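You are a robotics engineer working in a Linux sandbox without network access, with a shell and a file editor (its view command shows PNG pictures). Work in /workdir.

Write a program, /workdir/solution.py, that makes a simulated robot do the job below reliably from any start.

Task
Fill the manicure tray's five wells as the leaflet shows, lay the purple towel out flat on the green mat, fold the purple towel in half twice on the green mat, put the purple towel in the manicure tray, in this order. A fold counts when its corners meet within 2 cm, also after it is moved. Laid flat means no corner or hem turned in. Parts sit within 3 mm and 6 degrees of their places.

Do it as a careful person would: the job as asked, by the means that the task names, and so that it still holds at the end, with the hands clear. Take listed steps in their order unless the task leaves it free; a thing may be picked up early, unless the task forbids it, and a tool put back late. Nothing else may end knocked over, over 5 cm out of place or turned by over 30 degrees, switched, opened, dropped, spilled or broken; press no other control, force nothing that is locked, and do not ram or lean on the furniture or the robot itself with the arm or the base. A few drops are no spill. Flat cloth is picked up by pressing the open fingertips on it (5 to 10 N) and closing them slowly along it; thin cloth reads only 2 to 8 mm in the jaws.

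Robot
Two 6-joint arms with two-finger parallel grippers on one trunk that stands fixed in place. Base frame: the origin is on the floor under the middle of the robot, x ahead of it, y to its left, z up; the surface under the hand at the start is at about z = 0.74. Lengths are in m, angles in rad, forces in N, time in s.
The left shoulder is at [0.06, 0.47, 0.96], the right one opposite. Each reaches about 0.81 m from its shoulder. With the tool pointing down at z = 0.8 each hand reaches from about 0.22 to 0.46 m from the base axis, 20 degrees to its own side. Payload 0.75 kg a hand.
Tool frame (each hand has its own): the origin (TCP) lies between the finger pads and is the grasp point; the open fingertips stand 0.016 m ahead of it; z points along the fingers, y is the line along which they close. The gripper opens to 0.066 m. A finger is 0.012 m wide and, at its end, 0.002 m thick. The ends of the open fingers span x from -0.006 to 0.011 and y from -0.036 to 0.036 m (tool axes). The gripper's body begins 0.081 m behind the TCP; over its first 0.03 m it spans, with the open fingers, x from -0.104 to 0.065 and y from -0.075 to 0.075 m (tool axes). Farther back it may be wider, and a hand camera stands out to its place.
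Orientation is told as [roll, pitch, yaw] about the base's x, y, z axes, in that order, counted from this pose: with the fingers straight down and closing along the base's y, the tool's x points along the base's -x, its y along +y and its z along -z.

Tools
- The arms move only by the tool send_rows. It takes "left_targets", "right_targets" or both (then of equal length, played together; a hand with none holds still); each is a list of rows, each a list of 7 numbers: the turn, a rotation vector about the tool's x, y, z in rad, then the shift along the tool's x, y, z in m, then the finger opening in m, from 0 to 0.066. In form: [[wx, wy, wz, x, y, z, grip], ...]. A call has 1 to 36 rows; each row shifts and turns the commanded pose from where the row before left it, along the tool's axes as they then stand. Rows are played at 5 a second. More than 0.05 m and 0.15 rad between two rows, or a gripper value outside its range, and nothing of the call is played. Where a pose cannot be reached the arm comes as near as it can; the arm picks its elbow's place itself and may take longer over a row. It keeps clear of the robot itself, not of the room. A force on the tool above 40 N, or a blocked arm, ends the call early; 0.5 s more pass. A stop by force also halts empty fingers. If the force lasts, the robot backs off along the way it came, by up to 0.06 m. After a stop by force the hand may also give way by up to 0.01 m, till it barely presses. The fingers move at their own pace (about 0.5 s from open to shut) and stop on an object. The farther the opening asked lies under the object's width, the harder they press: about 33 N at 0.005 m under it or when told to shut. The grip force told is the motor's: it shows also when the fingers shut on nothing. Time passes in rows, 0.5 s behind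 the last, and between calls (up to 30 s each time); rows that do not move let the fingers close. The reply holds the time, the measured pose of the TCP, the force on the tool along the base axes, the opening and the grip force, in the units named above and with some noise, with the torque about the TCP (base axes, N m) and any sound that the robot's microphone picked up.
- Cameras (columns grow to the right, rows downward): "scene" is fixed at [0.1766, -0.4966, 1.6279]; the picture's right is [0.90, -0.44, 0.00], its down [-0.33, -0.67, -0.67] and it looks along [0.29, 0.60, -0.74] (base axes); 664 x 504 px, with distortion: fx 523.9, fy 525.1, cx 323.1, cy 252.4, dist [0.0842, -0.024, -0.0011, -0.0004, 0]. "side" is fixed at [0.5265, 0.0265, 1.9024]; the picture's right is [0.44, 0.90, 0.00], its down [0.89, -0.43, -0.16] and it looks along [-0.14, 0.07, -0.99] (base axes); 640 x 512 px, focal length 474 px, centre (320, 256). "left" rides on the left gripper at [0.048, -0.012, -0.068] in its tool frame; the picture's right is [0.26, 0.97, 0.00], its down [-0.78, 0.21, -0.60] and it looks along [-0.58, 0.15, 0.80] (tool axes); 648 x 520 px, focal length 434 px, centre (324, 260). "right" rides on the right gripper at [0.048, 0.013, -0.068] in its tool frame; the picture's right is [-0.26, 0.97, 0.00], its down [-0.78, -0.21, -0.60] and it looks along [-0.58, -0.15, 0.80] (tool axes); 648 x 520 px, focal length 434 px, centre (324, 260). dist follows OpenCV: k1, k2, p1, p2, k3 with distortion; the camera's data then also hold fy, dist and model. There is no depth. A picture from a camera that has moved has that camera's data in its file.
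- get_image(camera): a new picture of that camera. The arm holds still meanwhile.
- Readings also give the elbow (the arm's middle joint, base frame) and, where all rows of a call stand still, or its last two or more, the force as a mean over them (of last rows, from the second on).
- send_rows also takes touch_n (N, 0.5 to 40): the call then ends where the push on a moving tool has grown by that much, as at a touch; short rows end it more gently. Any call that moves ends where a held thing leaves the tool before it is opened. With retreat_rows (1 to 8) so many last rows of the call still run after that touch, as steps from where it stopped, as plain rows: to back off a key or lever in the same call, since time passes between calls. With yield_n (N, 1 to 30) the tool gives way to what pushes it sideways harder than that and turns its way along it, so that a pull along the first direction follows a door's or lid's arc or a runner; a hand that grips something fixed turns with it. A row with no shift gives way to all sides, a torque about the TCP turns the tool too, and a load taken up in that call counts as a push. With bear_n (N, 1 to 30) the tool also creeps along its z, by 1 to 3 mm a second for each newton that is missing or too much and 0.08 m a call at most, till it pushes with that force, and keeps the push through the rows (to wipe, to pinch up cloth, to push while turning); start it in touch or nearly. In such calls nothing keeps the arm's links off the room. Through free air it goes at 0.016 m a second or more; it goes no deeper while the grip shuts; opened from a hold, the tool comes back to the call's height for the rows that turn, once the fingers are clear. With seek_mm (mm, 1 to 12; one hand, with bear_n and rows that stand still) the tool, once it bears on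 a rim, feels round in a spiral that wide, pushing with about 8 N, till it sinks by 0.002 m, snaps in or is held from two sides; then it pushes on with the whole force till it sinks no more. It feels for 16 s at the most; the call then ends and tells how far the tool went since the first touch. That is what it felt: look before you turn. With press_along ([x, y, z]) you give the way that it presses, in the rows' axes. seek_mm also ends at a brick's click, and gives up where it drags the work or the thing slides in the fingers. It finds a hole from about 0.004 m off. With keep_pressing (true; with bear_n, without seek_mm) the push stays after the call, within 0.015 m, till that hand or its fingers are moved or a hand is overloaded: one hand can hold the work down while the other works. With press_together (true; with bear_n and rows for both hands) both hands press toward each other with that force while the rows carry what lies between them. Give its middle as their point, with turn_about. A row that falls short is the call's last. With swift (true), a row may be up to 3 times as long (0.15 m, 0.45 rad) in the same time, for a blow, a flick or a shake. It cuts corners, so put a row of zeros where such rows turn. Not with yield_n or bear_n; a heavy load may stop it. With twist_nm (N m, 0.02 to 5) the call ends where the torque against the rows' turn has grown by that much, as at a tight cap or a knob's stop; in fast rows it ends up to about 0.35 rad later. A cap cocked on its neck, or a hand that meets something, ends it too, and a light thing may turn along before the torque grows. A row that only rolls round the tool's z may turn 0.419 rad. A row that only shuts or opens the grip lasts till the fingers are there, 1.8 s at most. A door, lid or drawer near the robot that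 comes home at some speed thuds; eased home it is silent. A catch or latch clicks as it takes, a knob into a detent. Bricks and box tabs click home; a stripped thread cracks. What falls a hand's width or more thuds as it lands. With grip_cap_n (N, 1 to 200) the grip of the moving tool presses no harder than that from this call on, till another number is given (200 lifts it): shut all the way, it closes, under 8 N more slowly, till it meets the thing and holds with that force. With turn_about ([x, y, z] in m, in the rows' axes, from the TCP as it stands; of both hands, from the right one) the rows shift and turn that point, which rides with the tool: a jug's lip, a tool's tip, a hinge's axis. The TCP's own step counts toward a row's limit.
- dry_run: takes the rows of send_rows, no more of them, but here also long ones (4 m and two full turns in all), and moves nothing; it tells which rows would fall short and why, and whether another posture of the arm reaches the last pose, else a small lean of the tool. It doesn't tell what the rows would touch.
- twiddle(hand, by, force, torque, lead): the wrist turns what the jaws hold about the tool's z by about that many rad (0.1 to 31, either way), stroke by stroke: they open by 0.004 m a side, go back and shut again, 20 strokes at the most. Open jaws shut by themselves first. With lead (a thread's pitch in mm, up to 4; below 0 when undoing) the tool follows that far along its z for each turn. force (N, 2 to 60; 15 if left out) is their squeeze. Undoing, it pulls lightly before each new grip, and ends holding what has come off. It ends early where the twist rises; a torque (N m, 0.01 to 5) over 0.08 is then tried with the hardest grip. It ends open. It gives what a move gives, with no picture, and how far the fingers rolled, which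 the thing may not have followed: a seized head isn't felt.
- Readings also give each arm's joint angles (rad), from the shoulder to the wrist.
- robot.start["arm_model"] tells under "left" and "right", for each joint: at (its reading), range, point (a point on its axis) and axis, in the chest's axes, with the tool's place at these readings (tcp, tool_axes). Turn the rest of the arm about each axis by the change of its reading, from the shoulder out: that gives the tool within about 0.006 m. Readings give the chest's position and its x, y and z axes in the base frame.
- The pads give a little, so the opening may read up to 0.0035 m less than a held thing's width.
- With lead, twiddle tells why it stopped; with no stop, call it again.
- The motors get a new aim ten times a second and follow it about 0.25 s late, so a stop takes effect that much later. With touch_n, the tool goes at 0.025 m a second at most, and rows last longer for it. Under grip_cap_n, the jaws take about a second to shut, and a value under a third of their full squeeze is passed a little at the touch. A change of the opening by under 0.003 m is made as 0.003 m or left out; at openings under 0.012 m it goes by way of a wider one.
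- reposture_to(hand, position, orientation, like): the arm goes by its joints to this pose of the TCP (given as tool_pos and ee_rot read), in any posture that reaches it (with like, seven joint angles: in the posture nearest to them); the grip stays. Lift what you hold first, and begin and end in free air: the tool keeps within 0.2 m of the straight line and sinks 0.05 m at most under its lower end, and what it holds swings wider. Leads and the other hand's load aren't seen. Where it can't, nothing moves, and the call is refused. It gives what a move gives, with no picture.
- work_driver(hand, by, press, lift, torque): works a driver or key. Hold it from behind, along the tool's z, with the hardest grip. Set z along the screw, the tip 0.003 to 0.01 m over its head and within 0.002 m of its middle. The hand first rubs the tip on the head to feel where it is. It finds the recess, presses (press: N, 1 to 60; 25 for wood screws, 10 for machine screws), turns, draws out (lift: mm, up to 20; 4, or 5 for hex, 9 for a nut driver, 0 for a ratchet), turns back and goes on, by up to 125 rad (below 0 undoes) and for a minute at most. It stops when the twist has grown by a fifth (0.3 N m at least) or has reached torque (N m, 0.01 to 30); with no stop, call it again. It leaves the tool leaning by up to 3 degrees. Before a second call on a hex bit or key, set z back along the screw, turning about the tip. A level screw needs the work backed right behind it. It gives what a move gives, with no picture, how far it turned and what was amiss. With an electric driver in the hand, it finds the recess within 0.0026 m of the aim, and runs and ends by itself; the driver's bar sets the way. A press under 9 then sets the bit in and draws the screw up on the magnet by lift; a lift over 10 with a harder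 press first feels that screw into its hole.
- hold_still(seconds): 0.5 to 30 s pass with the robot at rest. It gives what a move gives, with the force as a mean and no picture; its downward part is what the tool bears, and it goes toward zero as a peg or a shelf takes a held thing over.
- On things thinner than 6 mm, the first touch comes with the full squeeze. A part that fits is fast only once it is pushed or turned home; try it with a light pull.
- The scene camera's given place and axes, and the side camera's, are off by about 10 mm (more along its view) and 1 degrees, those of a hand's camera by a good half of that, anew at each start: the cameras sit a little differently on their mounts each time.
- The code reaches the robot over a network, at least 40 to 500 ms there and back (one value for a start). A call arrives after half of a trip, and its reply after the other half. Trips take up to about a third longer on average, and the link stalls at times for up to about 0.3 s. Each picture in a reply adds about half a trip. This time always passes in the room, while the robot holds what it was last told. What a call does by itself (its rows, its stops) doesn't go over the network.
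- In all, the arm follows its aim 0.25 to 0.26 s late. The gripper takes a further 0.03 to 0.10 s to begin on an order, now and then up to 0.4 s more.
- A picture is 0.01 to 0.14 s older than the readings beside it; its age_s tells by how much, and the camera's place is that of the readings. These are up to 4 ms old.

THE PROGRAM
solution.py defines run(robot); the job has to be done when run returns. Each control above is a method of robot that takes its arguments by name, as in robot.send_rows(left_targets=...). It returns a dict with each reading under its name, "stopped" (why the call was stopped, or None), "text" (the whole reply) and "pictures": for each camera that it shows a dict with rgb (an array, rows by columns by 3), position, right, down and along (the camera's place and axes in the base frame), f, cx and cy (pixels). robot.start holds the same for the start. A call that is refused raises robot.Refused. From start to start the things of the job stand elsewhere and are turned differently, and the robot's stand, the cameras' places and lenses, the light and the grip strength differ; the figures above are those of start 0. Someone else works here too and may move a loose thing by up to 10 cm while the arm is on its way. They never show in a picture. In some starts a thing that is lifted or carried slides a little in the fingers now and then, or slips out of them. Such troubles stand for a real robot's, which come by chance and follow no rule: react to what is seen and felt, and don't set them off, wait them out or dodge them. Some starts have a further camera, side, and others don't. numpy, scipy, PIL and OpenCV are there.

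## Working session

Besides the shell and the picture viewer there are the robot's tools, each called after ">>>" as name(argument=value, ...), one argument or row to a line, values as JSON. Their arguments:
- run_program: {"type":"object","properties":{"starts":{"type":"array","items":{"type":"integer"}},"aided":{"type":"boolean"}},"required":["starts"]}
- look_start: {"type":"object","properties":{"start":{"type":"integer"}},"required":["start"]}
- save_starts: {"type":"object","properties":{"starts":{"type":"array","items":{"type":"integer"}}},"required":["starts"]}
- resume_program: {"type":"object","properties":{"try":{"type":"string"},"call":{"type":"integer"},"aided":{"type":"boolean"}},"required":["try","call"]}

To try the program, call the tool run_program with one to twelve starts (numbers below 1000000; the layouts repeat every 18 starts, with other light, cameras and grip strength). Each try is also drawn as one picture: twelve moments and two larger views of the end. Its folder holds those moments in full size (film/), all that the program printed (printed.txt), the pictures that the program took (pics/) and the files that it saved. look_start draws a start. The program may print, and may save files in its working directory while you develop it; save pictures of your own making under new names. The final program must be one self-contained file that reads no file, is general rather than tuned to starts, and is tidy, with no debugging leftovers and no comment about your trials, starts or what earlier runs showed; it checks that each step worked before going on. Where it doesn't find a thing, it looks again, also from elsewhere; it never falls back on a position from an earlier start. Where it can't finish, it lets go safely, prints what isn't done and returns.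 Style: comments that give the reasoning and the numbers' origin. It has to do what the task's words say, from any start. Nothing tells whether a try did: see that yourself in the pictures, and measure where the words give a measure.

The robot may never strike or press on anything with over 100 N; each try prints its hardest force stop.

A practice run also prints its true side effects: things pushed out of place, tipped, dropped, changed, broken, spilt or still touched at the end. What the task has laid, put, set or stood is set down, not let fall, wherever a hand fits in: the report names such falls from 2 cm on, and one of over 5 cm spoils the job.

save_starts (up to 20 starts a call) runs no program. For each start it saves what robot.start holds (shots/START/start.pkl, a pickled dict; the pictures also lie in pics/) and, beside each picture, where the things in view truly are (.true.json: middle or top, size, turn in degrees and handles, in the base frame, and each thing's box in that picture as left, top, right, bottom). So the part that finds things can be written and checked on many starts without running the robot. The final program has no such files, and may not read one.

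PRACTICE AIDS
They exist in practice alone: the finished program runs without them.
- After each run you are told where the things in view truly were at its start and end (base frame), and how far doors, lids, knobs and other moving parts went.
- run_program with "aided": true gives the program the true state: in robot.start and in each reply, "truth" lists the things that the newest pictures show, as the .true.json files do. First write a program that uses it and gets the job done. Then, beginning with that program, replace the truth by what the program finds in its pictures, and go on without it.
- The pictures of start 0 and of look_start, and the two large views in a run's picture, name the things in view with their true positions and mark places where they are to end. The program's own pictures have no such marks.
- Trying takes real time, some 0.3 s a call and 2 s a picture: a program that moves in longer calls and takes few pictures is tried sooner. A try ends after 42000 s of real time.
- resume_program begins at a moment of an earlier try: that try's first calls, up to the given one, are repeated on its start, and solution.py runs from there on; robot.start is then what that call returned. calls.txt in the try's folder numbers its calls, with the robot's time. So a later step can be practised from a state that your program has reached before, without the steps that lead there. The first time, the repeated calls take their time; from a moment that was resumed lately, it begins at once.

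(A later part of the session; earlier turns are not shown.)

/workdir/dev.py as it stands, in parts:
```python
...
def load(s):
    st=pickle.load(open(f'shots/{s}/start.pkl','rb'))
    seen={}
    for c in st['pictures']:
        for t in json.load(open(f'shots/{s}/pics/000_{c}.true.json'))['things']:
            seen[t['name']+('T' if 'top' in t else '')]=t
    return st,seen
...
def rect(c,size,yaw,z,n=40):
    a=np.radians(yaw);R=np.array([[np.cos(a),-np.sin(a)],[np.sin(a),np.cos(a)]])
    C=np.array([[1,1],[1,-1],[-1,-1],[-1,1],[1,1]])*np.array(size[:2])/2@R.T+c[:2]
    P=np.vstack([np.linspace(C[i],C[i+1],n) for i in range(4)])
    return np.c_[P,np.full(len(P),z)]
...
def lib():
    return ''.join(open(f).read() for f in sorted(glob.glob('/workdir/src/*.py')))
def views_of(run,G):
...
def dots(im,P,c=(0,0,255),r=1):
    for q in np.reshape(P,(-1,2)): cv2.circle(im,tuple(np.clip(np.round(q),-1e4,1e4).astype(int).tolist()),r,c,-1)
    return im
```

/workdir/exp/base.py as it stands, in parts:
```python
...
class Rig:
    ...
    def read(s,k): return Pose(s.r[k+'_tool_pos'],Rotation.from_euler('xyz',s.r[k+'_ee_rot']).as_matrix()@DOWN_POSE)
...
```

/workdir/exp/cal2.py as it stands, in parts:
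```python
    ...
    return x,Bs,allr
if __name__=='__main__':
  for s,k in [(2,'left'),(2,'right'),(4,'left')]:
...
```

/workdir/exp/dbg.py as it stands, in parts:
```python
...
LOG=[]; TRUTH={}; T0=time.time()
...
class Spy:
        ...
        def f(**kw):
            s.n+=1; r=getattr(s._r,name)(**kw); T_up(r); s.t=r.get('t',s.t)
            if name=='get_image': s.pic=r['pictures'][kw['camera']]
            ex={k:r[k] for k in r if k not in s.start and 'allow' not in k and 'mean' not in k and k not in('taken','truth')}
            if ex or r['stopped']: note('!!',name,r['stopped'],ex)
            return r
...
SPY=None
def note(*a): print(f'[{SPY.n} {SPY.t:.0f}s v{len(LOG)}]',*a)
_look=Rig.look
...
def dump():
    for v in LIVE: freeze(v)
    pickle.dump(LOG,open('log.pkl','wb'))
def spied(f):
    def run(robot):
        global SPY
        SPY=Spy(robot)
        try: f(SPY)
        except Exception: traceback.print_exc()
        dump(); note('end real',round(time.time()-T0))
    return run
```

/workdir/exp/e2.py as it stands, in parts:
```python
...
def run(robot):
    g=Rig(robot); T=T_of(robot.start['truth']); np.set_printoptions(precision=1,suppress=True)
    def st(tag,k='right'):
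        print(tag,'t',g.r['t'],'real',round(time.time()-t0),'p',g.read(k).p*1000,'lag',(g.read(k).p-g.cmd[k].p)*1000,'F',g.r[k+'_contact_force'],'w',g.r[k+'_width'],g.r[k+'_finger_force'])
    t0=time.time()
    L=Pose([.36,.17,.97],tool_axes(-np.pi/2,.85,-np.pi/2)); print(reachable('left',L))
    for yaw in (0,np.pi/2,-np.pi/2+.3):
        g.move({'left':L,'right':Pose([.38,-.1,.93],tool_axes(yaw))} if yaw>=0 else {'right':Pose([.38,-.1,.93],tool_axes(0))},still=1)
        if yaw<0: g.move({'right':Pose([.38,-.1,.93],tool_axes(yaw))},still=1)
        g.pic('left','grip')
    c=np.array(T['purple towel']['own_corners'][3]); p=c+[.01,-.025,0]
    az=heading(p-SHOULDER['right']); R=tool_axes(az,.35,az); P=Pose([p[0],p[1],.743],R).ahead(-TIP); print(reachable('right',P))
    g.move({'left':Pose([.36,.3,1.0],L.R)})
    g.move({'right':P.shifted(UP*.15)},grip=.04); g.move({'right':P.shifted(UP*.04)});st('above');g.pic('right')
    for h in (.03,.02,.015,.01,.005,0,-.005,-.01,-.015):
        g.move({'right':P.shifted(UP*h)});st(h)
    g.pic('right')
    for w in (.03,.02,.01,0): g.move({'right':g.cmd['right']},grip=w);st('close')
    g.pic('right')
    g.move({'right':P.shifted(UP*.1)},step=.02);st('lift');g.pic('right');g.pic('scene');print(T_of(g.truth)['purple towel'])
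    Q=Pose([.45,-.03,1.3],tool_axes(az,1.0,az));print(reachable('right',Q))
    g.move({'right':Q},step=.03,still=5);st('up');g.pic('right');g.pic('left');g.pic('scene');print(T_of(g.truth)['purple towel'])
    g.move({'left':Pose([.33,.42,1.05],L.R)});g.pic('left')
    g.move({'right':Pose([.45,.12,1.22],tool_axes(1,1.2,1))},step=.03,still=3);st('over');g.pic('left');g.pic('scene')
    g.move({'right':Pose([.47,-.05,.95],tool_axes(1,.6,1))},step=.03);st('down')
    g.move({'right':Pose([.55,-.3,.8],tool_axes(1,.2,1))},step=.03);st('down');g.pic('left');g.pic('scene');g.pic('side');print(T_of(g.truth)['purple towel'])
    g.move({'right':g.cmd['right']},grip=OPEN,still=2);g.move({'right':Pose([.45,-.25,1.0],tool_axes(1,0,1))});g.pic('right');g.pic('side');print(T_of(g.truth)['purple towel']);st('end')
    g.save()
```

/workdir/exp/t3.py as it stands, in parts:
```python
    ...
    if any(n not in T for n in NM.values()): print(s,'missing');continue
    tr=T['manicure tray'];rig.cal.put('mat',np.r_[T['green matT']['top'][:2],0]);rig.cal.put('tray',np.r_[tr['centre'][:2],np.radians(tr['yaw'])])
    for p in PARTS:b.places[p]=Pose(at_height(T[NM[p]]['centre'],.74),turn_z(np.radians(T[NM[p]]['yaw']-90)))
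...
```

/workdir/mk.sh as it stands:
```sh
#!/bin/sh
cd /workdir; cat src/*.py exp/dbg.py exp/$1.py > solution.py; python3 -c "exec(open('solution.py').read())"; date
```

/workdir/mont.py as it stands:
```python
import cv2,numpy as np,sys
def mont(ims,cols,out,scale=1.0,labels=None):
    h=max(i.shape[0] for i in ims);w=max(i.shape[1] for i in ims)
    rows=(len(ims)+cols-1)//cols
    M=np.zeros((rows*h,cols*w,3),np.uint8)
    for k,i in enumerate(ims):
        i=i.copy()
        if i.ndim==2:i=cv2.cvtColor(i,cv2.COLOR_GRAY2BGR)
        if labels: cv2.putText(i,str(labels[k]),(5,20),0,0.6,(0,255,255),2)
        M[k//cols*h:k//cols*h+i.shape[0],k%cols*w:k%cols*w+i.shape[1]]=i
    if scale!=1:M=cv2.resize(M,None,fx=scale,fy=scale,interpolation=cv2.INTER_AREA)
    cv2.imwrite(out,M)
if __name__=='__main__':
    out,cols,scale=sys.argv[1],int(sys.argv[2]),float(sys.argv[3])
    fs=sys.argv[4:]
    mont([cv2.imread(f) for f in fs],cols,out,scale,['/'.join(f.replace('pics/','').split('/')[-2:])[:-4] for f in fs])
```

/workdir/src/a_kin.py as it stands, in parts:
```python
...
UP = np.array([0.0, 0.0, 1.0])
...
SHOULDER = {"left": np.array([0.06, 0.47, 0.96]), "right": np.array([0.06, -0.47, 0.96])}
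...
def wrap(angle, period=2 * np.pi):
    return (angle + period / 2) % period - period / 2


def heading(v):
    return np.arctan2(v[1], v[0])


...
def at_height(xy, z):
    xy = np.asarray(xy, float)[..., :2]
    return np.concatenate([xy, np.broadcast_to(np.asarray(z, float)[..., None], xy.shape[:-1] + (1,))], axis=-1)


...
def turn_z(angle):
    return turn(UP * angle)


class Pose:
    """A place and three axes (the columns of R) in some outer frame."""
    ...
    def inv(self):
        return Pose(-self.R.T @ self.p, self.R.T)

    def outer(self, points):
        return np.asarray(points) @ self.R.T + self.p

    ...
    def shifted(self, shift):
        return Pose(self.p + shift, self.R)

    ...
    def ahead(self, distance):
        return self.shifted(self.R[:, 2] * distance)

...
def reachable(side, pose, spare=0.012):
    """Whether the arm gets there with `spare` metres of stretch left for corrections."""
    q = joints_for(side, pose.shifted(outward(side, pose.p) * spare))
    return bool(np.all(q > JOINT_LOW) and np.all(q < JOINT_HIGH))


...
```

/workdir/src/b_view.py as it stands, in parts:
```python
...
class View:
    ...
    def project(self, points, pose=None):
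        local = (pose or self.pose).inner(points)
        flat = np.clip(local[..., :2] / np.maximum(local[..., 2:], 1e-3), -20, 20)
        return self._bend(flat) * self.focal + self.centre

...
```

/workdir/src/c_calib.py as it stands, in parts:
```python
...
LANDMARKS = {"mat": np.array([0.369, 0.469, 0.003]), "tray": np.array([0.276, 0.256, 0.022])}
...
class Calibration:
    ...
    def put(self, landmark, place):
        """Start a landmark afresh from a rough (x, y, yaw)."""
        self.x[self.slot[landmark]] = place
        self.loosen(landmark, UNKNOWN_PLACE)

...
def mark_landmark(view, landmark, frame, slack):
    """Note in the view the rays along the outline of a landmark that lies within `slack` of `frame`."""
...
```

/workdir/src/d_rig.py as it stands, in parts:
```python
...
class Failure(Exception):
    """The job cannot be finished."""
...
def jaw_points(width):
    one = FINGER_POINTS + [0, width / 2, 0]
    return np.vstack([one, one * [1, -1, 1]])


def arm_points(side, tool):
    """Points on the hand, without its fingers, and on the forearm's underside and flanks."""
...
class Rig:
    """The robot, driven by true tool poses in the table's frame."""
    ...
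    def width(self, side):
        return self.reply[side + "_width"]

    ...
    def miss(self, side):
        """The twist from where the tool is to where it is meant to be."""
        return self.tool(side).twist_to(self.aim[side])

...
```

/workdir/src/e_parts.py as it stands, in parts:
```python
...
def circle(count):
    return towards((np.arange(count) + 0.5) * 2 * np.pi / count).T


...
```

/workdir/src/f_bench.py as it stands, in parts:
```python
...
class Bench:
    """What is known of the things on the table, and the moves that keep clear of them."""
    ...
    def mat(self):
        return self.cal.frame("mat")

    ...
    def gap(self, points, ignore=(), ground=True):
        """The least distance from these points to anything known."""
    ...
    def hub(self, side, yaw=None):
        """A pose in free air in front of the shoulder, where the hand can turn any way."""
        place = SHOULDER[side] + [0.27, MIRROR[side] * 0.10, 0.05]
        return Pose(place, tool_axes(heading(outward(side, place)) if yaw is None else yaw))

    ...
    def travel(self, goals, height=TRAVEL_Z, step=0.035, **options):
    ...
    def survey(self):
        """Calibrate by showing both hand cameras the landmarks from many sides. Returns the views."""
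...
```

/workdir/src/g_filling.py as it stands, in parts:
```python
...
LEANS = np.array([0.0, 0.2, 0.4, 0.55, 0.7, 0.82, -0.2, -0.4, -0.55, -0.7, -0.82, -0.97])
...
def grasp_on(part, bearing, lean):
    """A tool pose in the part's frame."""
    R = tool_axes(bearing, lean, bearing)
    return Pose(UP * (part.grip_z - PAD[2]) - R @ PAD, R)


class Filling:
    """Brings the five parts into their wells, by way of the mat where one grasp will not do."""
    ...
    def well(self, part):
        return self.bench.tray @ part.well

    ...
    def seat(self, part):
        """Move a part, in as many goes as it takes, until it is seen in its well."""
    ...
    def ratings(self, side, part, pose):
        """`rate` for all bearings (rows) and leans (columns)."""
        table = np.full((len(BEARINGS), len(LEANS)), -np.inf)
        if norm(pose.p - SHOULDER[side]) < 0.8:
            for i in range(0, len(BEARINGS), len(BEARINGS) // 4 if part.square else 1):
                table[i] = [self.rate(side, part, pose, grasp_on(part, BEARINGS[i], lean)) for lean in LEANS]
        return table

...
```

```bash
cd /workdir && cat > exp/t4.py <<'E'
from dev import *
G={};exec(lib(),G);globals().update(G)
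np.set_printoptions(precision=1,suppress=True,linewidth=200)
for s in (9,12):
    st,T=load(s)
    class R: start=st
    rig=Rig(R);b=Bench(rig);f=Filling(b)
    tr=T['manicure tray'];rig.cal.put('mat',np.r_[T['green matT']['top'][:2],0]);rig.cal.put('tray',np.r_[tr['centre'][:2],np.radians(tr['yaw'])])
    print(tr,T['green matT'])
    for p in PARTS:
        r=f.ratings('left',p,f.well(p));print(p.name,f.well(p).p*1000,r.max(0))
        b.places[p]=f.well(p)
        if p in PARTS[2::2]:
          for lean in (0,.4,-.4):
            for i in range(0,24,2):
                t=f.well(p)@grasp_on(p,BEARINGS[i],lean)
                print('(%d%d%d %.0f %.0f)'%(*[reachable('left',x,.02) for x in (t,t.ahead(-.065),t.shifted(UP*.08))],1000*b.gap(arm_points('left',t),[p]),1000*b.gap(t.outer(jaw_points(p.grip_width+.01)),[p,'tray'],False)),end='')
            print()
E
python3 - < exp/t4.py; python3 mont.py v/m.png 2 1 shots/9/pics/000_scene.png shots/9/pics/000_side.png
```

```text
{'name': 'manicure tray', 'centre': [0.643, 0.477, 0.751], 'size': [0.276, 0.256, 0.022], 'yaw': 88.0, 'tilt': 0, 'foot_top_z': [0.74, 0.762], 'box': [47, 267, 218, 436]} {'name': 'green mat', 'top': [0.511, 0.07, 0.743], 'size': [0.464, 0.364], 'yaw': 90.0}
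remover bottle [547.2 583.4 746. ] [-inf -inf -inf  2.5  2.3  2.2  2.4  2.7  2.6  2.4  2.3  2. ]
nail buffer [597.6 581.6 746. ] [-inf -inf  1.   1.7  1.5  1.4  1.6  1.7  1.7  1.5  1.4  1.3]
cream jar [650.1 579.8 746. ] [-inf -inf -inf -inf -inf -inf -inf -inf -inf -inf -inf -inf]
(000 1 -9)(000 -2 -8)(000 -10 2)(000 -11 11)(000 -14 2)(000 -42 -8)(000 -45 -9)(000 -44 -6)(000 -16 2)(000 -11 11)(000 -11 2)(000 -1 -6)
(000 -60 -9)(010 -61 -11)(111 -32 -7)(111 -12 10)(111 3 -7)(111 2 -11)(000 7 -9)(000 2 5)(000 6 18)(000 -9 12)(000 -31 -6)(000 -59 -6)
(000 29 -10)(000 28 5)(000 9 18)(000 -9 12)(000 -35 -8)(000 -86 -9)(000 -97 -10)(010 -90 -11)(111 -44 -9)(111 -12 10)(111 6 -7)(111 7 -11)
red polish [703.1 578.  746. ] [-inf -inf -inf  2.3  2.2  1.9 -inf  1.6  2.2  2.1  1.9  0.8]
pink polish [750.  576.3 746. ] [-inf -inf -inf -inf -inf -inf -inf -inf -inf -inf -inf -inf]
(000 5 13)(000 1 11)(000 -7 22)(000 -7 29)(000 -11 22)(000 -39 11)(000 -41 13)(000 -41 10)(000 -13 19)(000 -7 29)(000 -8 19)(000 2 10)
(000 -57 13)(000 -57 6)(000 -29 9)(000 -9 15)(000 7 10)(000 5 6)(000 11 13)(000 5 17)(000 10 22)(000 -6 28)(000 -28 11)(000 -55 5)
(000 39 13)(000 32 18)(000 13 21)(000 -6 28)(000 -32 9)(000 -83 2)(000 -93 13)(000 -87 3)(000 -40 7)(000 -9 17)(000 9 8)(000 31 5)
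{'name': 'manicure tray', 'centre': [0.646, 0.513, 0.751], 'size': [0.276, 0.256, 0.022], 'yaw': 93.0, 'tilt': 0, 'foot_top_z': [0.74, 0.762], 'box': [215, 349, 329, 471]} {'name': 'green mat', 'top': [0.511, 0.12, 0.743], 'size': [0.464, 0.364], 'yaw': 90.0}
remover bottle [541.2 610.7 746. ] [2.7 2.5 2.7 2.5 2.3 2.2 2.7 2.7 2.6 2.4 2.3 2. ]
nail buffer [591.7 613.3 746. ] [2.1 2.1 2.1 1.7 1.5 1.4 1.9 1.8 1.7 1.5 1.4 1.3]
cream jar [644.1 616.  746. ] [-inf  1.3 -inf -inf -inf -inf -inf  1.7 -inf -inf -inf -inf]
(000 15 -9)(000 13 -8)(000 2 2)(000 3 19)(000 -4 2)(000 -31 -8)(000 -31 -9)(000 -28 -6)(000 -1 2)(000 3 19)(000 4 2)(000 11 -6)
(000 -47 -9)(010 -44 -11)(111 -17 -7)(111 -2 18)(111 3 -7)(111 6 -11)(000 20 -9)(000 16 5)(000 16 18)(000 1 23)(000 -19 6)(000 -48 5)
(000 29 -10)(000 30 5)(000 19 18)(000 0 23)(000 -32 5)(000 -77 5)(000 -83 -10)(010 -71 -11)(111 -20 -7)(111 5 18)(111 11 -7)(111 7 -11)
red polish [697.  618.8 746. ] [-inf -inf -inf  2.3  2.2  1.9 -inf -inf  2.4  2.1  1.9  0.8]
pink polish [744.  621.3 746. ] [-inf -inf -inf -inf -inf -inf -inf -inf -inf -inf -inf -inf]
(000 10 13)(000 7 11)(000 -3 22)(000 -3 30)(000 -9 22)(000 -36 11)(000 -37 13)(000 -33 10)(000 -6 19)(000 -2 29)(000 -1 19)(000 6 10)
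(000 -52 13)(000 -49 6)(000 -22 10)(000 -1 15)(000 16 10)(000 10 6)(000 15 13)(000 11 17)(000 11 22)(000 -5 28)(000 -24 14)(000 -53 11)
(000 44 13)(000 36 18)(000 13 21)(000 -5 28)(000 -38 12)(000 -83 8)(000 -89 13)(000 -77 5)(000 -25 8)(000 -0 17)(000 19 8)(000 37 5)
```

View /workdir/v/m.png

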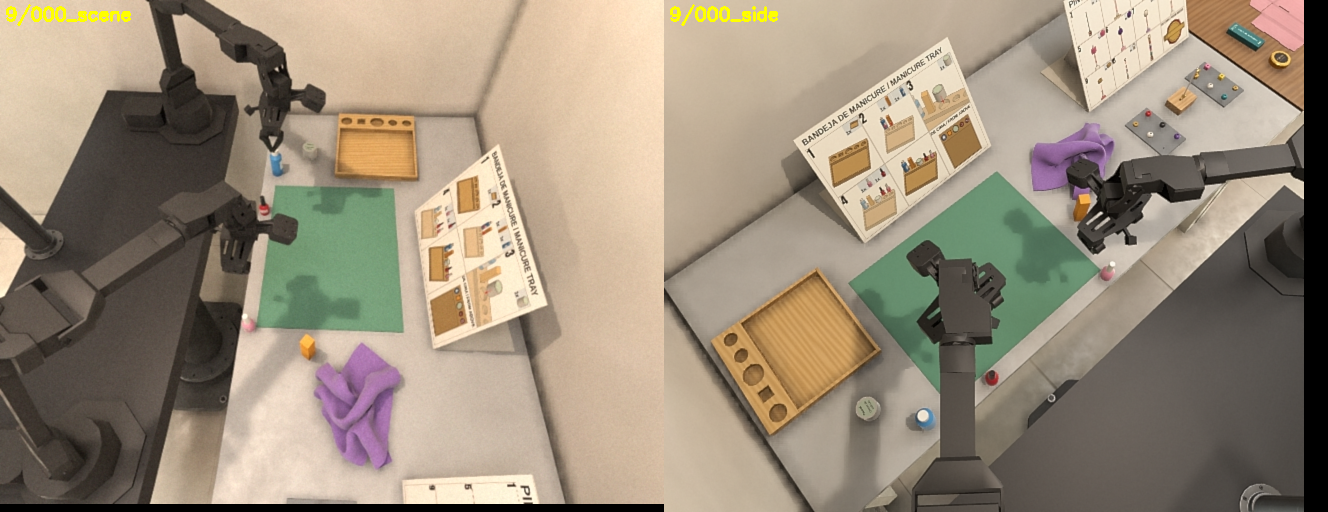

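```bash
cd /workdir && cat > ed.py <<'E'
class Ed:
    def __init__(s,f): s.f='/workdir/src/'+f; s.s=open(s.f).read()
    def __enter__(s): return s
    def __exit__(s,t,*a):
        if t is None: open(s.f,'w').write(s.s)
    def __call__(s,a,b):
        assert s.s.count(a)==1,(s.s.count(a),a)
        s.s=s.s.replace(a,b)
    def between(s,a,b,new):
        assert s.s.count(a)==1,(s.s.count(a),a)
        i=s.s.index(a);j=s.s.index(b,i+1) if b else len(s.s);s.s=s.s[:i]+new+s.s[j:]
E
python3 - <<'E'
from ed import Ed
with Ed('g_filling.py') as r:
    r('''        for part in PARTS:
            self.seat(part)
''','''        waiting = list(PARTS)
        while waiting:
            part = self.next_of(waiting)
            self.seat(part)
            waiting.remove(part)

    def next_of(self, waiting):
        """The next part in the leaflet's order, unless it would bar the hand's way to another one's well."""
        places, ease = self.bench.places, {}
        for part in waiting:
            self.bench.places = {**places, part: self.well(part)}
            ease[part] = min([max(self.ratings(side, other, self.well(other)).max() for side in SHOULDER)
                              for other in waiting if other is not part], default=np.inf)
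            self.bench.places = places
            if ease[part] > 0.5:
                break
        return max(ease, key=ease.get)
''')
    r('''        if body < 0.004 or jaws < 0.001:
            return -np.inf
''','''        squeeze = max(0.004 - body, 0.001 - jaws, 0.0)   # the shapes are drawn a few millimetres too large
        if squeeze > 0.005:
            return -np.inf
''')
    r('''                + 0.3 * reachable(side, tool, 0.045))''','''                + 0.3 * reachable(side, tool, 0.045) - 400 * squeeze)''')
    r('''        alike = range(0''','''        easiest = max(table.max() for table in at_well.values())
        if easiest == -np.inf:
            raise Failure(f"no hand gets to the well of the {part.name}")
        alike = range(0''')
    r('at_well["left"].max()','easiest')
E
cat >> exp/dbg.py <<'E'
NM=dict(zip(PARTS,['remover bottle','nail buffer block','cuticle cream jar','red polish bottle','pink polish bottle']))
def true_pose(b,part):
    if NM[part] not in TRUTH: return None
    W=b.mat@Pose(at_height(TRUTH['green matT']['top'],.74),np.eye(3)).inv();t=TRUTH[NM[part]]
    return W@Pose(t['centre'],turn_z(np.radians(t['yaw']-90))),t['tilt']
def vs_truth(b,part,pose):
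    t=true_pose(b,part)
    if t is None: return ''
    return 'err',(pose.outer(UP*part.height/2)-t[0].p)*1000,'yaw %.0f'%np.degrees(wrap(heading(pose.R[:,0])-heading(t[0].R[:,0]),np.pi/2 if part.square else 2*np.pi)),'tilt %.0f/%s'%(np.degrees(np.arccos(min(1,pose.R[2,2]))),t[1])
def hook(cls,name,after=None,before=None):
    f=getattr(cls,name)
    def g(self,*a,**k):
        if before: before(self,*a)
        r=f(self,*a,**k)
        if after: after(self,r,*a)
        return r
    setattr(cls,name,g)
_fp=fit_part;LAST=[0]
def fit_part(views,part,guesses,modes):
    pose,c=_fp(views,part,guesses,modes);LAST[0]=round(float(c),2)
    for v in views: v.entry['fit']=(PARTS.index(part),pose.p,pose.R,c,guesses[0].p,guesses[0].R,np.array(modes))
    return pose,c
hook(Filling,'locate',lambda s,r,p:note('locate',p.name,r.p*1000,LAST,*vs_truth(s.bench,p,r)))
hook(Filling,'plan',lambda s,r,p,n:note('plan',r[0],'lean',LEANS[r[1][1]],r[2].p*1000))
hook(Filling,'expect',lambda s,r,k,*a:note('expect',LAST,'miss',s.rig.miss(k)*1000))
hook(Filling,'measure_hold',lambda s,r,k,*a:note('hold',LAST,'w %.1f'%(s.rig.width(k)*1000),s.bench.loads[k][1].p*1000,'miss',s.rig.miss(k)*1000,*vs_truth(s.bench,s.bench.loads[k][0],r)))
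hook(Filling,'release',before=lambda s,k,p:note('release miss',s.rig.miss(k)*1000,'tray',s.rig.cal.x[s.rig.cal.slot['tray']]*1000))
hook(Bench,'sweep',before=lambda s:note('sweep'))
E
cat > exp/e4.py <<'E'
@spied
def run(robot):
    rig=Rig(robot);b=Bench(rig);vs=b.survey()
    Filling(b).run(vs)
    b.travel({k:b.hub(k) for k in SHOULDER})
E
./mk.sh e4
```

```text
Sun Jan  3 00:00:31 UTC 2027
```

>>> run_program(
  starts=[0,3,9],
  aided=true,
)

```text
start 0: the program ran to its end; ended at 468 s after 327 calls; force stops 0; side effects: man remover is still touched; picture: runs/006_start0/film.png
truly, at the start (base frame, m): manicure tray middle [0.509, 0.556, 0.751], turned 1.0 degrees; red polish bottle middle [0.284, 0.594, 0.775], turned -90.0 degrees; remover bottle middle [0.324, 0.476, 0.789], turned 83.0 degrees; cuticle cream jar middle [0.293, 0.659, 0.76], turned -99.0 degrees; pink polish bottle middle [0.36, -0.203, 0.775], turned -47.0 degrees; nail buffer block middle [0.399, -0.117, 0.785], turned -106.0 degrees; purple towel middle [0.526, -0.167, 0.762], its own corners [[0.409, -0.086, 0.764], [0.471, -0.21, 0.743], [0.602, -0.267, 0.743], [0.54, -0.022, 0.747]], 29% lying open; green mat top [0.461, 0.17, 0.743], turned 90.0 degrees; manicure tray top [0.478, 0.555, 0.746], turned 91.0 degrees
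truly, at the end (base frame, m): manicure tray middle [0.509, 0.556, 0.751], turned 1.0 degrees; red polish bottle middle [0.284, 0.594, 0.775], turned -90.0 degrees; remover bottle middle [0.608, 0.659, 0.874], turned -87.0 degrees; cuticle cream jar middle [0.293, 0.659, 0.76], turned -99.0 degrees; pink polish bottle middle [0.36, -0.203, 0.775], turned -47.0 degrees; nail buffer block middle [0.399, -0.117, 0.785], turned -106.0 degrees; purple towel middle [0.526, -0.167, 0.762], its own corners [[0.409, -0.086, 0.764], [0.471, -0.21, 0.743], [0.602, -0.267, 0.743], [0.54, -0.022, 0.747]], 29% lying open; green mat top [0.461, 0.17, 0.743], turned 90.0 degrees; manicure tray top [0.478, 0.555, 0.746], turned 91.0 degrees
24.4 474.2 739.5] [0.97] err [ 0.1 -0.   0. ] yaw -0 tilt 0/0
[38 61s v29] plan left lean -0.2 [612.  655.6 746. ]
[41 67s v30] expect [0.97] miss [12.2  9.1 -2.3 -0.9  1.9 -2.6]
[46 71s v31] expect [1.0] miss [ 2.  -2.2 -0.9 -0.5 -0.1 -0.5]
[48 74s v31] plan left lean -0.2 [612.  655.6 746. ]
[54 87s v33] sweep
remover bottle: the tray is no longer where it was
[67 105s v39] plan left lean -0.2 [611.6 657.  746. ]
[74 115s v41] sweep
remover bottle: the tray is no longer where it was
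[87 133s v47] plan left lean -0.2 [611.7 657.3 746. ]
[94 143s v49] sweep
remover bottle: the tray is no longer where it was
[107 160s v55] plan left lean -0.2 [611.7 657.3 746. ]
[114 171s v57] sweep
remover bottle: the tray is no longer where it was
[127 189s v63] plan left lean -0.2 [611.7 657.4 746. ]
[134 200s v65] sweep
remover bottle: the tray is no longer where it was
[147 217s v71] plan left lean -0.2 [611.8 657.3 746. ]
[154 228s v73] sweep
remover bottle: the tray is no longer where it was
[167 245s v79] plan left lean -0.2 [611.8 657.4 746. ]
[174 256s v81] sweep
remover bottle: the tray is no longer where it was
[187 273s v87] plan left lean -0.2 [611.8 657.3 746. ]
[194 284s v89] sweep
remover bottle: the tray is no longer where it was
[207 300s v95] plan left lean -0.2 [611.7 657.3 746. ]
[214 311s v97] sweep
remover bottle: the tray is no longer where it was
[227 328s v103] plan left lean -0.2 [611.8 657.3 746. ]
[234 338s v105] sweep
remover bottle: the tray is no longer where it was
[247 356s v111] plan left lean -0.2 [611.9 657.3 746. ]
[254 366s v113] sweep
remover bottle: the tray is no longer where it was
[267 383s v119] plan left lean -0.2 [611.9 657.3 746. ]
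[274 394s v121] sweep
remover bottle: the tray is no longer where it was
[287 411s v127] plan left lean -0.2 [611.8 657.4 746. ]
[294 422s v129] sweep
remover bottle: the tray is no longer where it was
[307 440s v135] plan left lean -0.2 [611.8 657.5 746. ]
[314 451s v137] sweep
remover bottle: the tray is no longer where it was
Traceback (most recent call last):
  File "solution.py", line 1715, in run
    try: f(SPY)
         ~^^^^^
  File "solution.py", line 1750, in run
    Filling(b).run(vs)
    ~~~~~~~~~~~~~~^^^^
  File "solution.py", line 1360, in run
    self.seat(part)
    ~~~~~~~~~^^^^^^
  File "solution.py", line 1388, in seat
    raise Failure(f"the {part.name} could not be put in its well")
<run_path>.Failure: the remover bottle could not be put in its well
[327 468s v143] end real 593

start 3: the program ran to its end; ended at 632 s after 428 calls; force stops 0; side effects: man buffer is still touched; picture: runs/006_start3/film.png
truly, at the start (base frame, m): manicure tray middle [0.649, 0.455, 0.751], turned 0.0 degrees; red polish bottle middle [0.353, 0.238, 0.775], turned -115.0 degrees; remover bottle middle [0.446, 0.559, 0.789], turned 178.0 degrees; cuticle cream jar middle [0.423, 0.406, 0.76], turned 31.0 degrees; pink polish bottle middle [0.432, -0.351, 0.775], turned -171.0 degrees; nail buffer block middle [0.447, -0.217, 0.785], turned -25.0 degrees; purple towel middle [0.671, -0.329, 0.764], its own corners [[0.621, -0.237, 0.743], [0.641, -0.363, 0.742], [0.749, -0.442, 0.743], [0.705, -0.189, 0.743]], 26% lying open; green mat top [0.561, 0.07, 0.743], turned 90.0 degrees; manicure tray top [0.617, 0.454, 0.746], turned 90.0 degrees
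truly, at the end (base frame, m): manicure tray middle [0.622, 0.449, 0.751], turned 0.0 degrees; red polish bottle middle [0.353, 0.238, 0.775], turned -115.0 degrees; remover bottle middle [0.725, 0.549, 0.797], turned -90.0 degrees; cuticle cream jar middle [0.423, 0.406, 0.76], turned 31.0 degrees; pink polish bottle middle [0.432, -0.351, 0.775], turned -171.0 degrees; nail buffer block middle [0.727, 0.499, 0.862], turned 91.0 degrees; purple towel middle [0.671, -0.329, 0.764], its own corners [[0.621, -0.237, 0.743], [0.641, -0.363, 0.742], [0.749, -0.442, 0.743], [0.705, -0.189, 0.743]], 26% lying open; green mat top [0.561, 0.07, 0.743], turned 90.0 degrees; manicure tray top [0.59, 0.448, 0.746], turned 90.0 degrees
  0.7   1.8  10.1] err [1.7 1.6 0.1] yaw 0 tilt 1/1
[289 442s v96] hold [0.98] w 24.0 [44.7 -0.3 58.9] miss [ 1.8  0.9  1.2 -0.7 -0.9 -1.1] err [ 1.4  1.5 -0.1] yaw 1 tilt 0/1
nail buffer: it came down on the brim of its well
[295 450s v96] plan left lean 0.7 [735.9 496.7 746. ]
[301 461s v98] hold [0.95] w 24.0 [42.6  0.2 60.6] miss [ 19.  -19.6   0.8   0.8   3.4  11.5] err [2.  1.8 0.3] yaw 0 tilt 1/1
[306 465s v100] sweep
nail buffer: the tray is no longer where it was
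[319 484s v106] plan left lean 0.7 [730.5 496.6 746. ]
[324 490s v108] hold [0.99] w 24.0 [43.5 -0.  59.7] miss [14.  -2.1 -2.4 -2.5  1.5  1. ] err [2.  0.9 1.1] yaw 0 tilt 1/1
[328 494s v110] hold [0.95] w 24.0 [43.5  0.2 59.7] miss [-4.6 -2.1  3.1  0.8 -0.  -1.3] err [1.4 1.2 0.2] yaw 1 tilt 0/2
nail buffer: it came down on the brim of its well
[334 501s v110] plan left lean 0.7 [730.9 496.4 746. ]
[340 513s v112] hold [0.99] w 24.0 [46.   0.3 58.9] miss [16.3 -2.   1.8 -1.8  2.4  1. ] err [ 1.8  0.9 -0.1] yaw -0 tilt 2/1
[345 518s v114] sweep
nail buffer: the tray is no longer where it was
[358 536s v120] plan left lean 0.7 [730.3 496.7 746. ]
[363 542s v122] hold [0.95] w 24.0 [44.8  0.4 58.3] miss [16.  -2.5 -0.4 -0.   1.9  0.9] err [1.6 1.8 0.2] yaw 0 tilt 1/2
[367 544s v124] hold [0.99] w 24.0 [45.7  0.3 58.3] miss [ 0.4  0.5  4.9 -0.2  0.3  0.2] err [0.7 1.5 0.1] yaw 0 tilt 0/2
[373 550s v126] hold [0.86] w 24.0 [47.  -0.1 56.2] miss [-0.4  9.4 -1.5 -2.  -0.2 -5.9] err [0.2 0.8 0.6] yaw 1 tilt 0/1
[373 550s v126] release miss [-0.4  9.4 -1.5 -2.  -0.2 -5.9] tray [629.4 446.6   8.2]
[381 566s v128] sweep
[399 594s v140] locate nail buffer [732.9 497.  759.5] [0.68] err [ 0.7  1.2 11.4] yaw -4 tilt 0/0
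[399 594s v140] plan left lean 0.7 [732.2 495.4 746. ]
[402 598s v141] expect [0.84] miss [ 19.  -18.2  -0.6   3.6   2.2   7.4]
[407 604s v142] expect [0.68] miss [-3.9  5.8 -0.6 -1.2  0.2 -0.5]
[409 606s v142] plan left lean 0.7 [732.2 495.4 746. ]
[415 614s v144] sweep
nail buffer: the tray is no longer where it was
Traceback (most recent call last):
  File "solution.py", line 1715, in run
    try: f(SPY)
         ~^^^^^
  File "solution.py", line 1750, in run
    Filling(b).run(vs)
    ~~~~~~~~~~~~~~^^^^
  File "solution.py", line 1360, in run
    self.seat(part)
    ~~~~~~~~~^^^^^^
  File "solution.py", line 1388, in seat
    raise Failure(f"the {part.name} could not be put in its well")
<run_path>.Failure: the nail buffer could not be put in its well
[428 632s v150] end real 735

start 9: the program ran to its end; ended at 534 s after 348 calls; force stops 0; side effects: man cream is still touched; picture: runs/006_start9/film.png
truly, at the start (base frame, m): manicure tray middle [0.643, 0.477, 0.751], turned 88.0 degrees; red polish bottle middle [0.306, 0.2, 0.775], turned 3.0 degrees; remover bottle middle [0.329, 0.36, 0.789], turned 120.0 degrees; cuticle cream jar middle [0.427, 0.437, 0.76], turned -6.0 degrees; pink polish bottle middle [0.309, -0.164, 0.775], turned -20.0 degrees; nail buffer block middle [0.462, -0.227, 0.785], turned 54.0 degrees; purple towel middle [0.57, -0.345, 0.762], its own corners [[0.508, -0.251, 0.743], [0.527, -0.393, 0.743], [0.651, -0.448, 0.743], [0.59, -0.195, 0.743]], 29% lying open; green mat top [0.511, 0.07, 0.743], turned 90.0 degrees; manicure tray top [0.642, 0.446, 0.746], turned 178.0 degrees
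truly, at the end (base frame, m): manicure tray middle [0.643, 0.477, 0.751], turned 88.0 degrees; red polish bottle middle [0.306, 0.2, 0.775], turned 3.0 degrees; remover bottle middle [0.547, 0.583, 0.797], turned -1.0 degrees; cuticle cream jar middle [0.645, 0.582, 0.84], turned -128.0 degrees; pink polish bottle middle [0.309, -0.164, 0.775], turned -20.0 degrees; nail buffer block middle [0.462, -0.227, 0.785], turned 54.0 degrees; purple towel middle [0.57, -0.345, 0.762], its own corners [[0.508, -0.251, 0.743], [0.527, -0.393, 0.743], [0.651, -0.448, 0.743], [0.59, -0.195, 0.743]], 29% lying open; green mat top [0.511, 0.07, 0.743], turned 90.0 degrees; manicure tray top [0.642, 0.446, 0.746], turned 178.0 degrees
rr [0.2 2.  0.4] yaw -0 tilt 0/0
[72 123s v40] locate cream jar [424.3 438.5 741. ] [0.69] err [0.7 0.9 1. ] yaw 96 tilt 0/0
[72 123s v40] plan left lean -0.4 [646.  583.6 746. ]
[75 128s v41] expect [0.5] miss [10.   8.4 -3.2 -1.4  1.  -3.3]
[80 133s v42] expect [0.51] miss [-3.1 -3.6  2.2  0.  -0.1 -0.2]
[82 137s v42] plan left lean -0.4 [646.  583.6 746. ]
[88 149s v44] sweep
cream jar: the tray is no longer where it was
[101 169s v50] plan left lean -0.4 [645.8 584.6 746. ]
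[107 178s v52] sweep
cream jar: the tray is no longer where it was
[120 198s v58] plan left lean -0.4 [645.8 584.9 746. ]
[126 206s v60] sweep
cream jar: the tray is no longer where it was
[139 225s v66] plan left lean -0.4 [645.8 585.2 746. ]
[145 234s v68] sweep
cream jar: the tray is no longer where it was
[158 254s v74] plan left lean -0.4 [645.8 585.3 746. ]
[164 262s v76] sweep
cream jar: the tray is no longer where it was
[177 281s v82] plan left lean -0.4 [645.8 585.5 746. ]
[183 289s v84] sweep
cream jar: the tray is no longer where it was
[196 309s v90] plan left lean -0.4 [645.6 585.6 746. ]
[202 317s v92] sweep
cream jar: the tray is no longer where it was
[215 336s v98] plan left lean -0.4 [645.7 585.7 746. ]
[221 344s v100] sweep
cream jar: the tray is no longer where it was
[234 364s v106] plan left lean -0.4 [645.7 585.8 746. ]
[240 373s v108] sweep
cream jar: the tray is no longer where it was
[253 392s v114] plan left lean -0.4 [645.7 585.9 746. ]
[259 401s v116] sweep
cream jar: the tray is no longer where it was
[272 420s v122] plan left lean -0.4 [645.7 585.9 746. ]
[278 428s v124] sweep
cream jar: the tray is no longer where it was
[291 449s v130] plan left lean -0.4 [645.8 586.  746. ]
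[297 457s v132] sweep
cream jar: the tray is no longer where it was
[310 478s v138] plan left lean -0.4 [645.7 586.  746. ]
[316 486s v140] sweep
cream jar: the tray is no longer where it was
[329 506s v146] plan left lean -0.4 [645.7 586.1 746. ]
[335 514s v148] sweep
cream jar: the tray is no longer where it was
Traceback (most recent call last):
  File "solution.py", line 1715, in run
    try: f(SPY)
         ~^^^^^
  File "solution.py", line 1750, in run
    Filling(b).run(vs)
    ~~~~~~~~~~~~~~^^^^
  File "solution.py", line 1360, in run
    self.seat(part)
    ~~~~~~~~~^^^^^^
  File "solution.py", line 1388, in seat
    raise Failure(f"the {part.name} could not be put in its well")
<run_path>.Failure: the cream jar could not be put in its well
[348 534s v154] end real 677
```

```bash
cd /workdir && python3 - <<'E'
s=open('exp/dbg.py').read()
s=s.replace("def note(*a): print(f'[{SPY.n} {SPY.t:.0f}s v{len(LOG)}]',*a)","""import builtins
NOTES=[]
def note(*a): NOTES.append(' '.join(map(str,(f'[{SPY.n} {SPY.t:.0f}s v{len(LOG)}]',)+a)))
def print(*a,**k): note('##',*a)""")
s=s.replace("except Exception: traceback.print_exc()\n        dump(); note('end real',round(time.time()-T0))","except Exception: note(traceback.format_exc()[-900:]);builtins.print(traceback.format_exc()[-200:])\n        dump(); note('end real',round(time.time()-T0));open('notes.txt','w').write('\\n'.join(NOTES)+'\\n');builtins.print(NOTES[-1])")
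open('exp/dbg.py','w').write(s)
E
cat > show.py <<'E'
"""show.py run cols scale idx... : logged views with overlays"""
import sys,os
from dev import *
G={};exec(lib(),G);globals().update({k:v for k,v in G.items() if k[:2]!='__'})
def draw(v):
    e=v.e;im=v.bgr.copy()
    fr={k:Pose(at_height(e['x'][e['slot'][k]],.74),turn_z(e['x'][e['slot'][k]][2])) for k in LANDMARKS}
    if os.environ.get('T'):
        mark_landmark(v,'tray',fr['tray'],.12)
        if 'tray' in v.marks: dots(im,v.project(v.pose.outer(v.marks['tray'])),(0,0,255),1)
        P=np.vstack([fr['tray'].outer(rect(np.zeros(3),LANDMARKS['tray'],0,.022,60))]+[fr['tray'].outer(at_height(p.well.p[:2]+(circle(4)*1.414 if p.square else circle(24))*(p.radius+.002),.022)) for p in PARTS])
        dots(im,v.project(P),(255,255,0),1)
    if 'fit' in e:
        p=PARTS[e['fit'][0]];P=Pose(*e['fit'][1:3]);dots(im,v.project(P.outer(rim(v,p,P)[0])),(0,255,255),1)
    for pts,col in e.get('pts',[]): dots(im,v.project(np.array(pts)),col,3 if len(pts)<10 else 1)
    if os.environ.get('C') and 'purple towel' in e['truth']:
        for k,q in enumerate(v.project(np.array(e['truth']['purple towel']['own_corners']))):
            dots(im,q,(0,255,0),2);cv2.putText(im,str(k),tuple(np.clip(q+4,-99,999).astype(int).tolist()),0,.6,(0,255,0),2)
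    return im
if __name__=='__main__':
    if os.path.exists('v/m.png'): os.remove('v/m.png')
    ims=[];lab=[]
    for a in sys.argv[3:]:
        if '_' in a: V=views_of(a.replace('_','_start'),G);r=a;continue
        for i in (range(*map(int,a.split(':'))) if ':' in a else [int(a)]):
            ims.append(draw(V[i]));lab.append(f'{r} {i} {V.log[i]["cam"]}')
    mont(ims,int(sys.argv[1]),'v/m.png',float(sys.argv[2]),lab)
E
head -42 runs/006_start3/printed.txt | cut -c1-170; T=1 python3 show.py 3 0.9 006_0 31 32 006_9 42 006_3 108 109 124
```

```text
[35 57s v28] locate remover bottle [446.6 556.  740.1] [0.98] err [-1.   0.4  0.6] yaw -2 tilt 0/0
[35 57s v28] plan left lean 0.0 [420.  80. 743.]
[38 66s v29] expect [0.99] miss [18.4  5.2 -1.1 -2.1  2.8 -1.1]
[43 71s v30] expect [0.99] miss [ 1.1  0.7  1.1 -1.1  1.3  0.5]
[45 74s v30] plan left lean 0.0 [420.  80. 743.]
[47 86s v30] !! send_rows None {'right hand out of reach, approached as far as the arm can': 'row 18 (row 18: joint 6 at its end (1 is at the shoulder); short by 0.034 m 
[51 89s v32] sweep
remover bottle: the tray is no longer where it was
[66 110s v38] plan left lean 0.0 [420.  80. 743.]
[68 117s v38] !! send_rows None {'right hand out of reach, approached as far as the arm can': 'row 15 (row 15: joint 6 at its end (1 is at the shoulder); short by 0.034 m
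[71 118s v40] hold [1.0] w 33.8 [ 6.2  0.7 65.2] miss [ 4.   1.6 -6.  -2.2  2.  -4.6] err [ 0.8  0.6 -0.4] yaw -7 tilt 0/0
[74 123s v40] release miss [ 3.1  1.8  3.4 -0.9 -0.2 -3.3] tray [650.3 452.5  -3.2]
[84 140s v42] locate remover bottle [420.8  79.2 742.4] [0.96] err [ 0.7  0.5 -0.1] yaw 1 tilt 0/0
[84 140s v42] plan left lean 0.7 [753.3 551.1 746. ]
[87 145s v43] expect [0.99] miss [ 5.2  5.4 -0.8 -2.6  0.8 -4.4]
[92 149s v44] expect [1.0] miss [-2.  -0.6 -2.9  0.6  0.1  1. ]
[94 153s v44] plan left lean 0.7 [753.3 551.1 746. ]
[99 164s v46] hold [0.88] w 34.0 [41.4  0.3 52.8] miss [21.1 -7.7 -1.3 -0.1  3.2  4.3] err [ 1.5  1.8 -1.3] yaw -1 tilt 2/1
[103 167s v48] hold [0.96] w 34.0 [42.3 -0.3 53.3] miss [ 0.2 -1.9  1.2 -0.3  0.   0.7] err [ 2.4  1.6 -0.1] yaw -0 tilt 0/0
[109 173s v50] hold [0.92] w 34.0 [42.5  0.2 51.2] miss [-0.4  8.5  2.9 -0.3  0.9 -4.7] err [ 2.   1.5 -0.4] yaw -0 tilt 1/1
[109 173s v50] release miss [-0.4  8.5  2.9 -0.3  0.9 -4.7] tray [650.  451.2  -6.1]
[117 187s v52] locate remover bottle [753.3 549.5 748.1] [0.88] err [0.5 1.3 0.6] yaw -0 tilt 0/0
[121 195s v54] locate nail buffer [ 443.5 -221.   739.6] [1.0] err [ 0.7 -0.3 -0.5] yaw 1 tilt 0/0
[121 195s v54] plan right lean 0.4 [420.   0. 743.]
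[124 200s v55] expect [1.0] miss [  6.7 -16.8   2.    2.9   2.5   3.8]
[129 205s v56] expect [1.0] miss [-4.7 -0.4 -5.1  0.3  0.5  0.6]
[131 209s v56] plan right lean 0.4 [420.   0. 743.]
[136 218s v58] hold [1.0] w 24.0 [30.5  1.5 67.5] miss [ 15.4 -12.8  -7.7   3.3   2.1   7.2] err [ 0.8 -1.2  0.4] yaw -0 tilt 2/1
[139 223s v58] release miss [-19.2   1.4   6.4  -1.9  -2.   -4.6] tray [650.8 452.4  -4.4]
[147 237s v60] locate nail buffer [421.8   2.8 742.3] [0.99] err [ 0.7  0.3 -0.8] yaw -0 tilt 0/0
[147 237s v60] plan left lean 0.82 [753.9 500.9 746. ]
[150 243s v61] expect [1.0] miss [-8.4 -0.1 -2.2 -0.  -3.4 -1.9]
[155 247s v62] expect [1.0] miss [ 5.4 -0.9  2.3  0.5  0.1 -1.4]
[157 251s v62] plan left lean 0.82 [753.9 500.9 746. ]
[162 262s v64] hold [0.9] w 24.0 [51.7  0.2 51.7] miss [ 17.2 -11.6  -2.8   1.3   1.9   2.5] err [ 0.4  1.4 -0.1] yaw 1 tilt 1/2
[166 265s v66] hold [0.97] w 24.0 [52.4 -0.1 51. ] miss [ 0.3 -3.3 -3.7 -0.2 -0.5  1.3] err [0.  0.7 0.5] yaw 1 tilt 1/1
nail buffer: it came down on the brim of its well
[172 272s v66] plan left lean 0.82 [753.4 499.9 746. ]
[178 283s v68] hold [0.92] w 24.0 [49.9  0.2 53.4] miss [ 12.1 -22.4  -6.5   2.4   1.6  11.2] err [ 1.4  0.9 -0.1] yaw 1 tilt 2/1
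[182 286s v70] hold [0.9] w 24.0 [50.6  0.3 53.4] miss [-3.5  9.7  0.1 -0.1 -1.3 -4.4] err [ 1.2  1.  -0.2] yaw 1 tilt 0/1
nail buffer: it came down on the brim of its well
[188 294s v70] plan left lean 0.82 [749.6 500.3 746. ]
```

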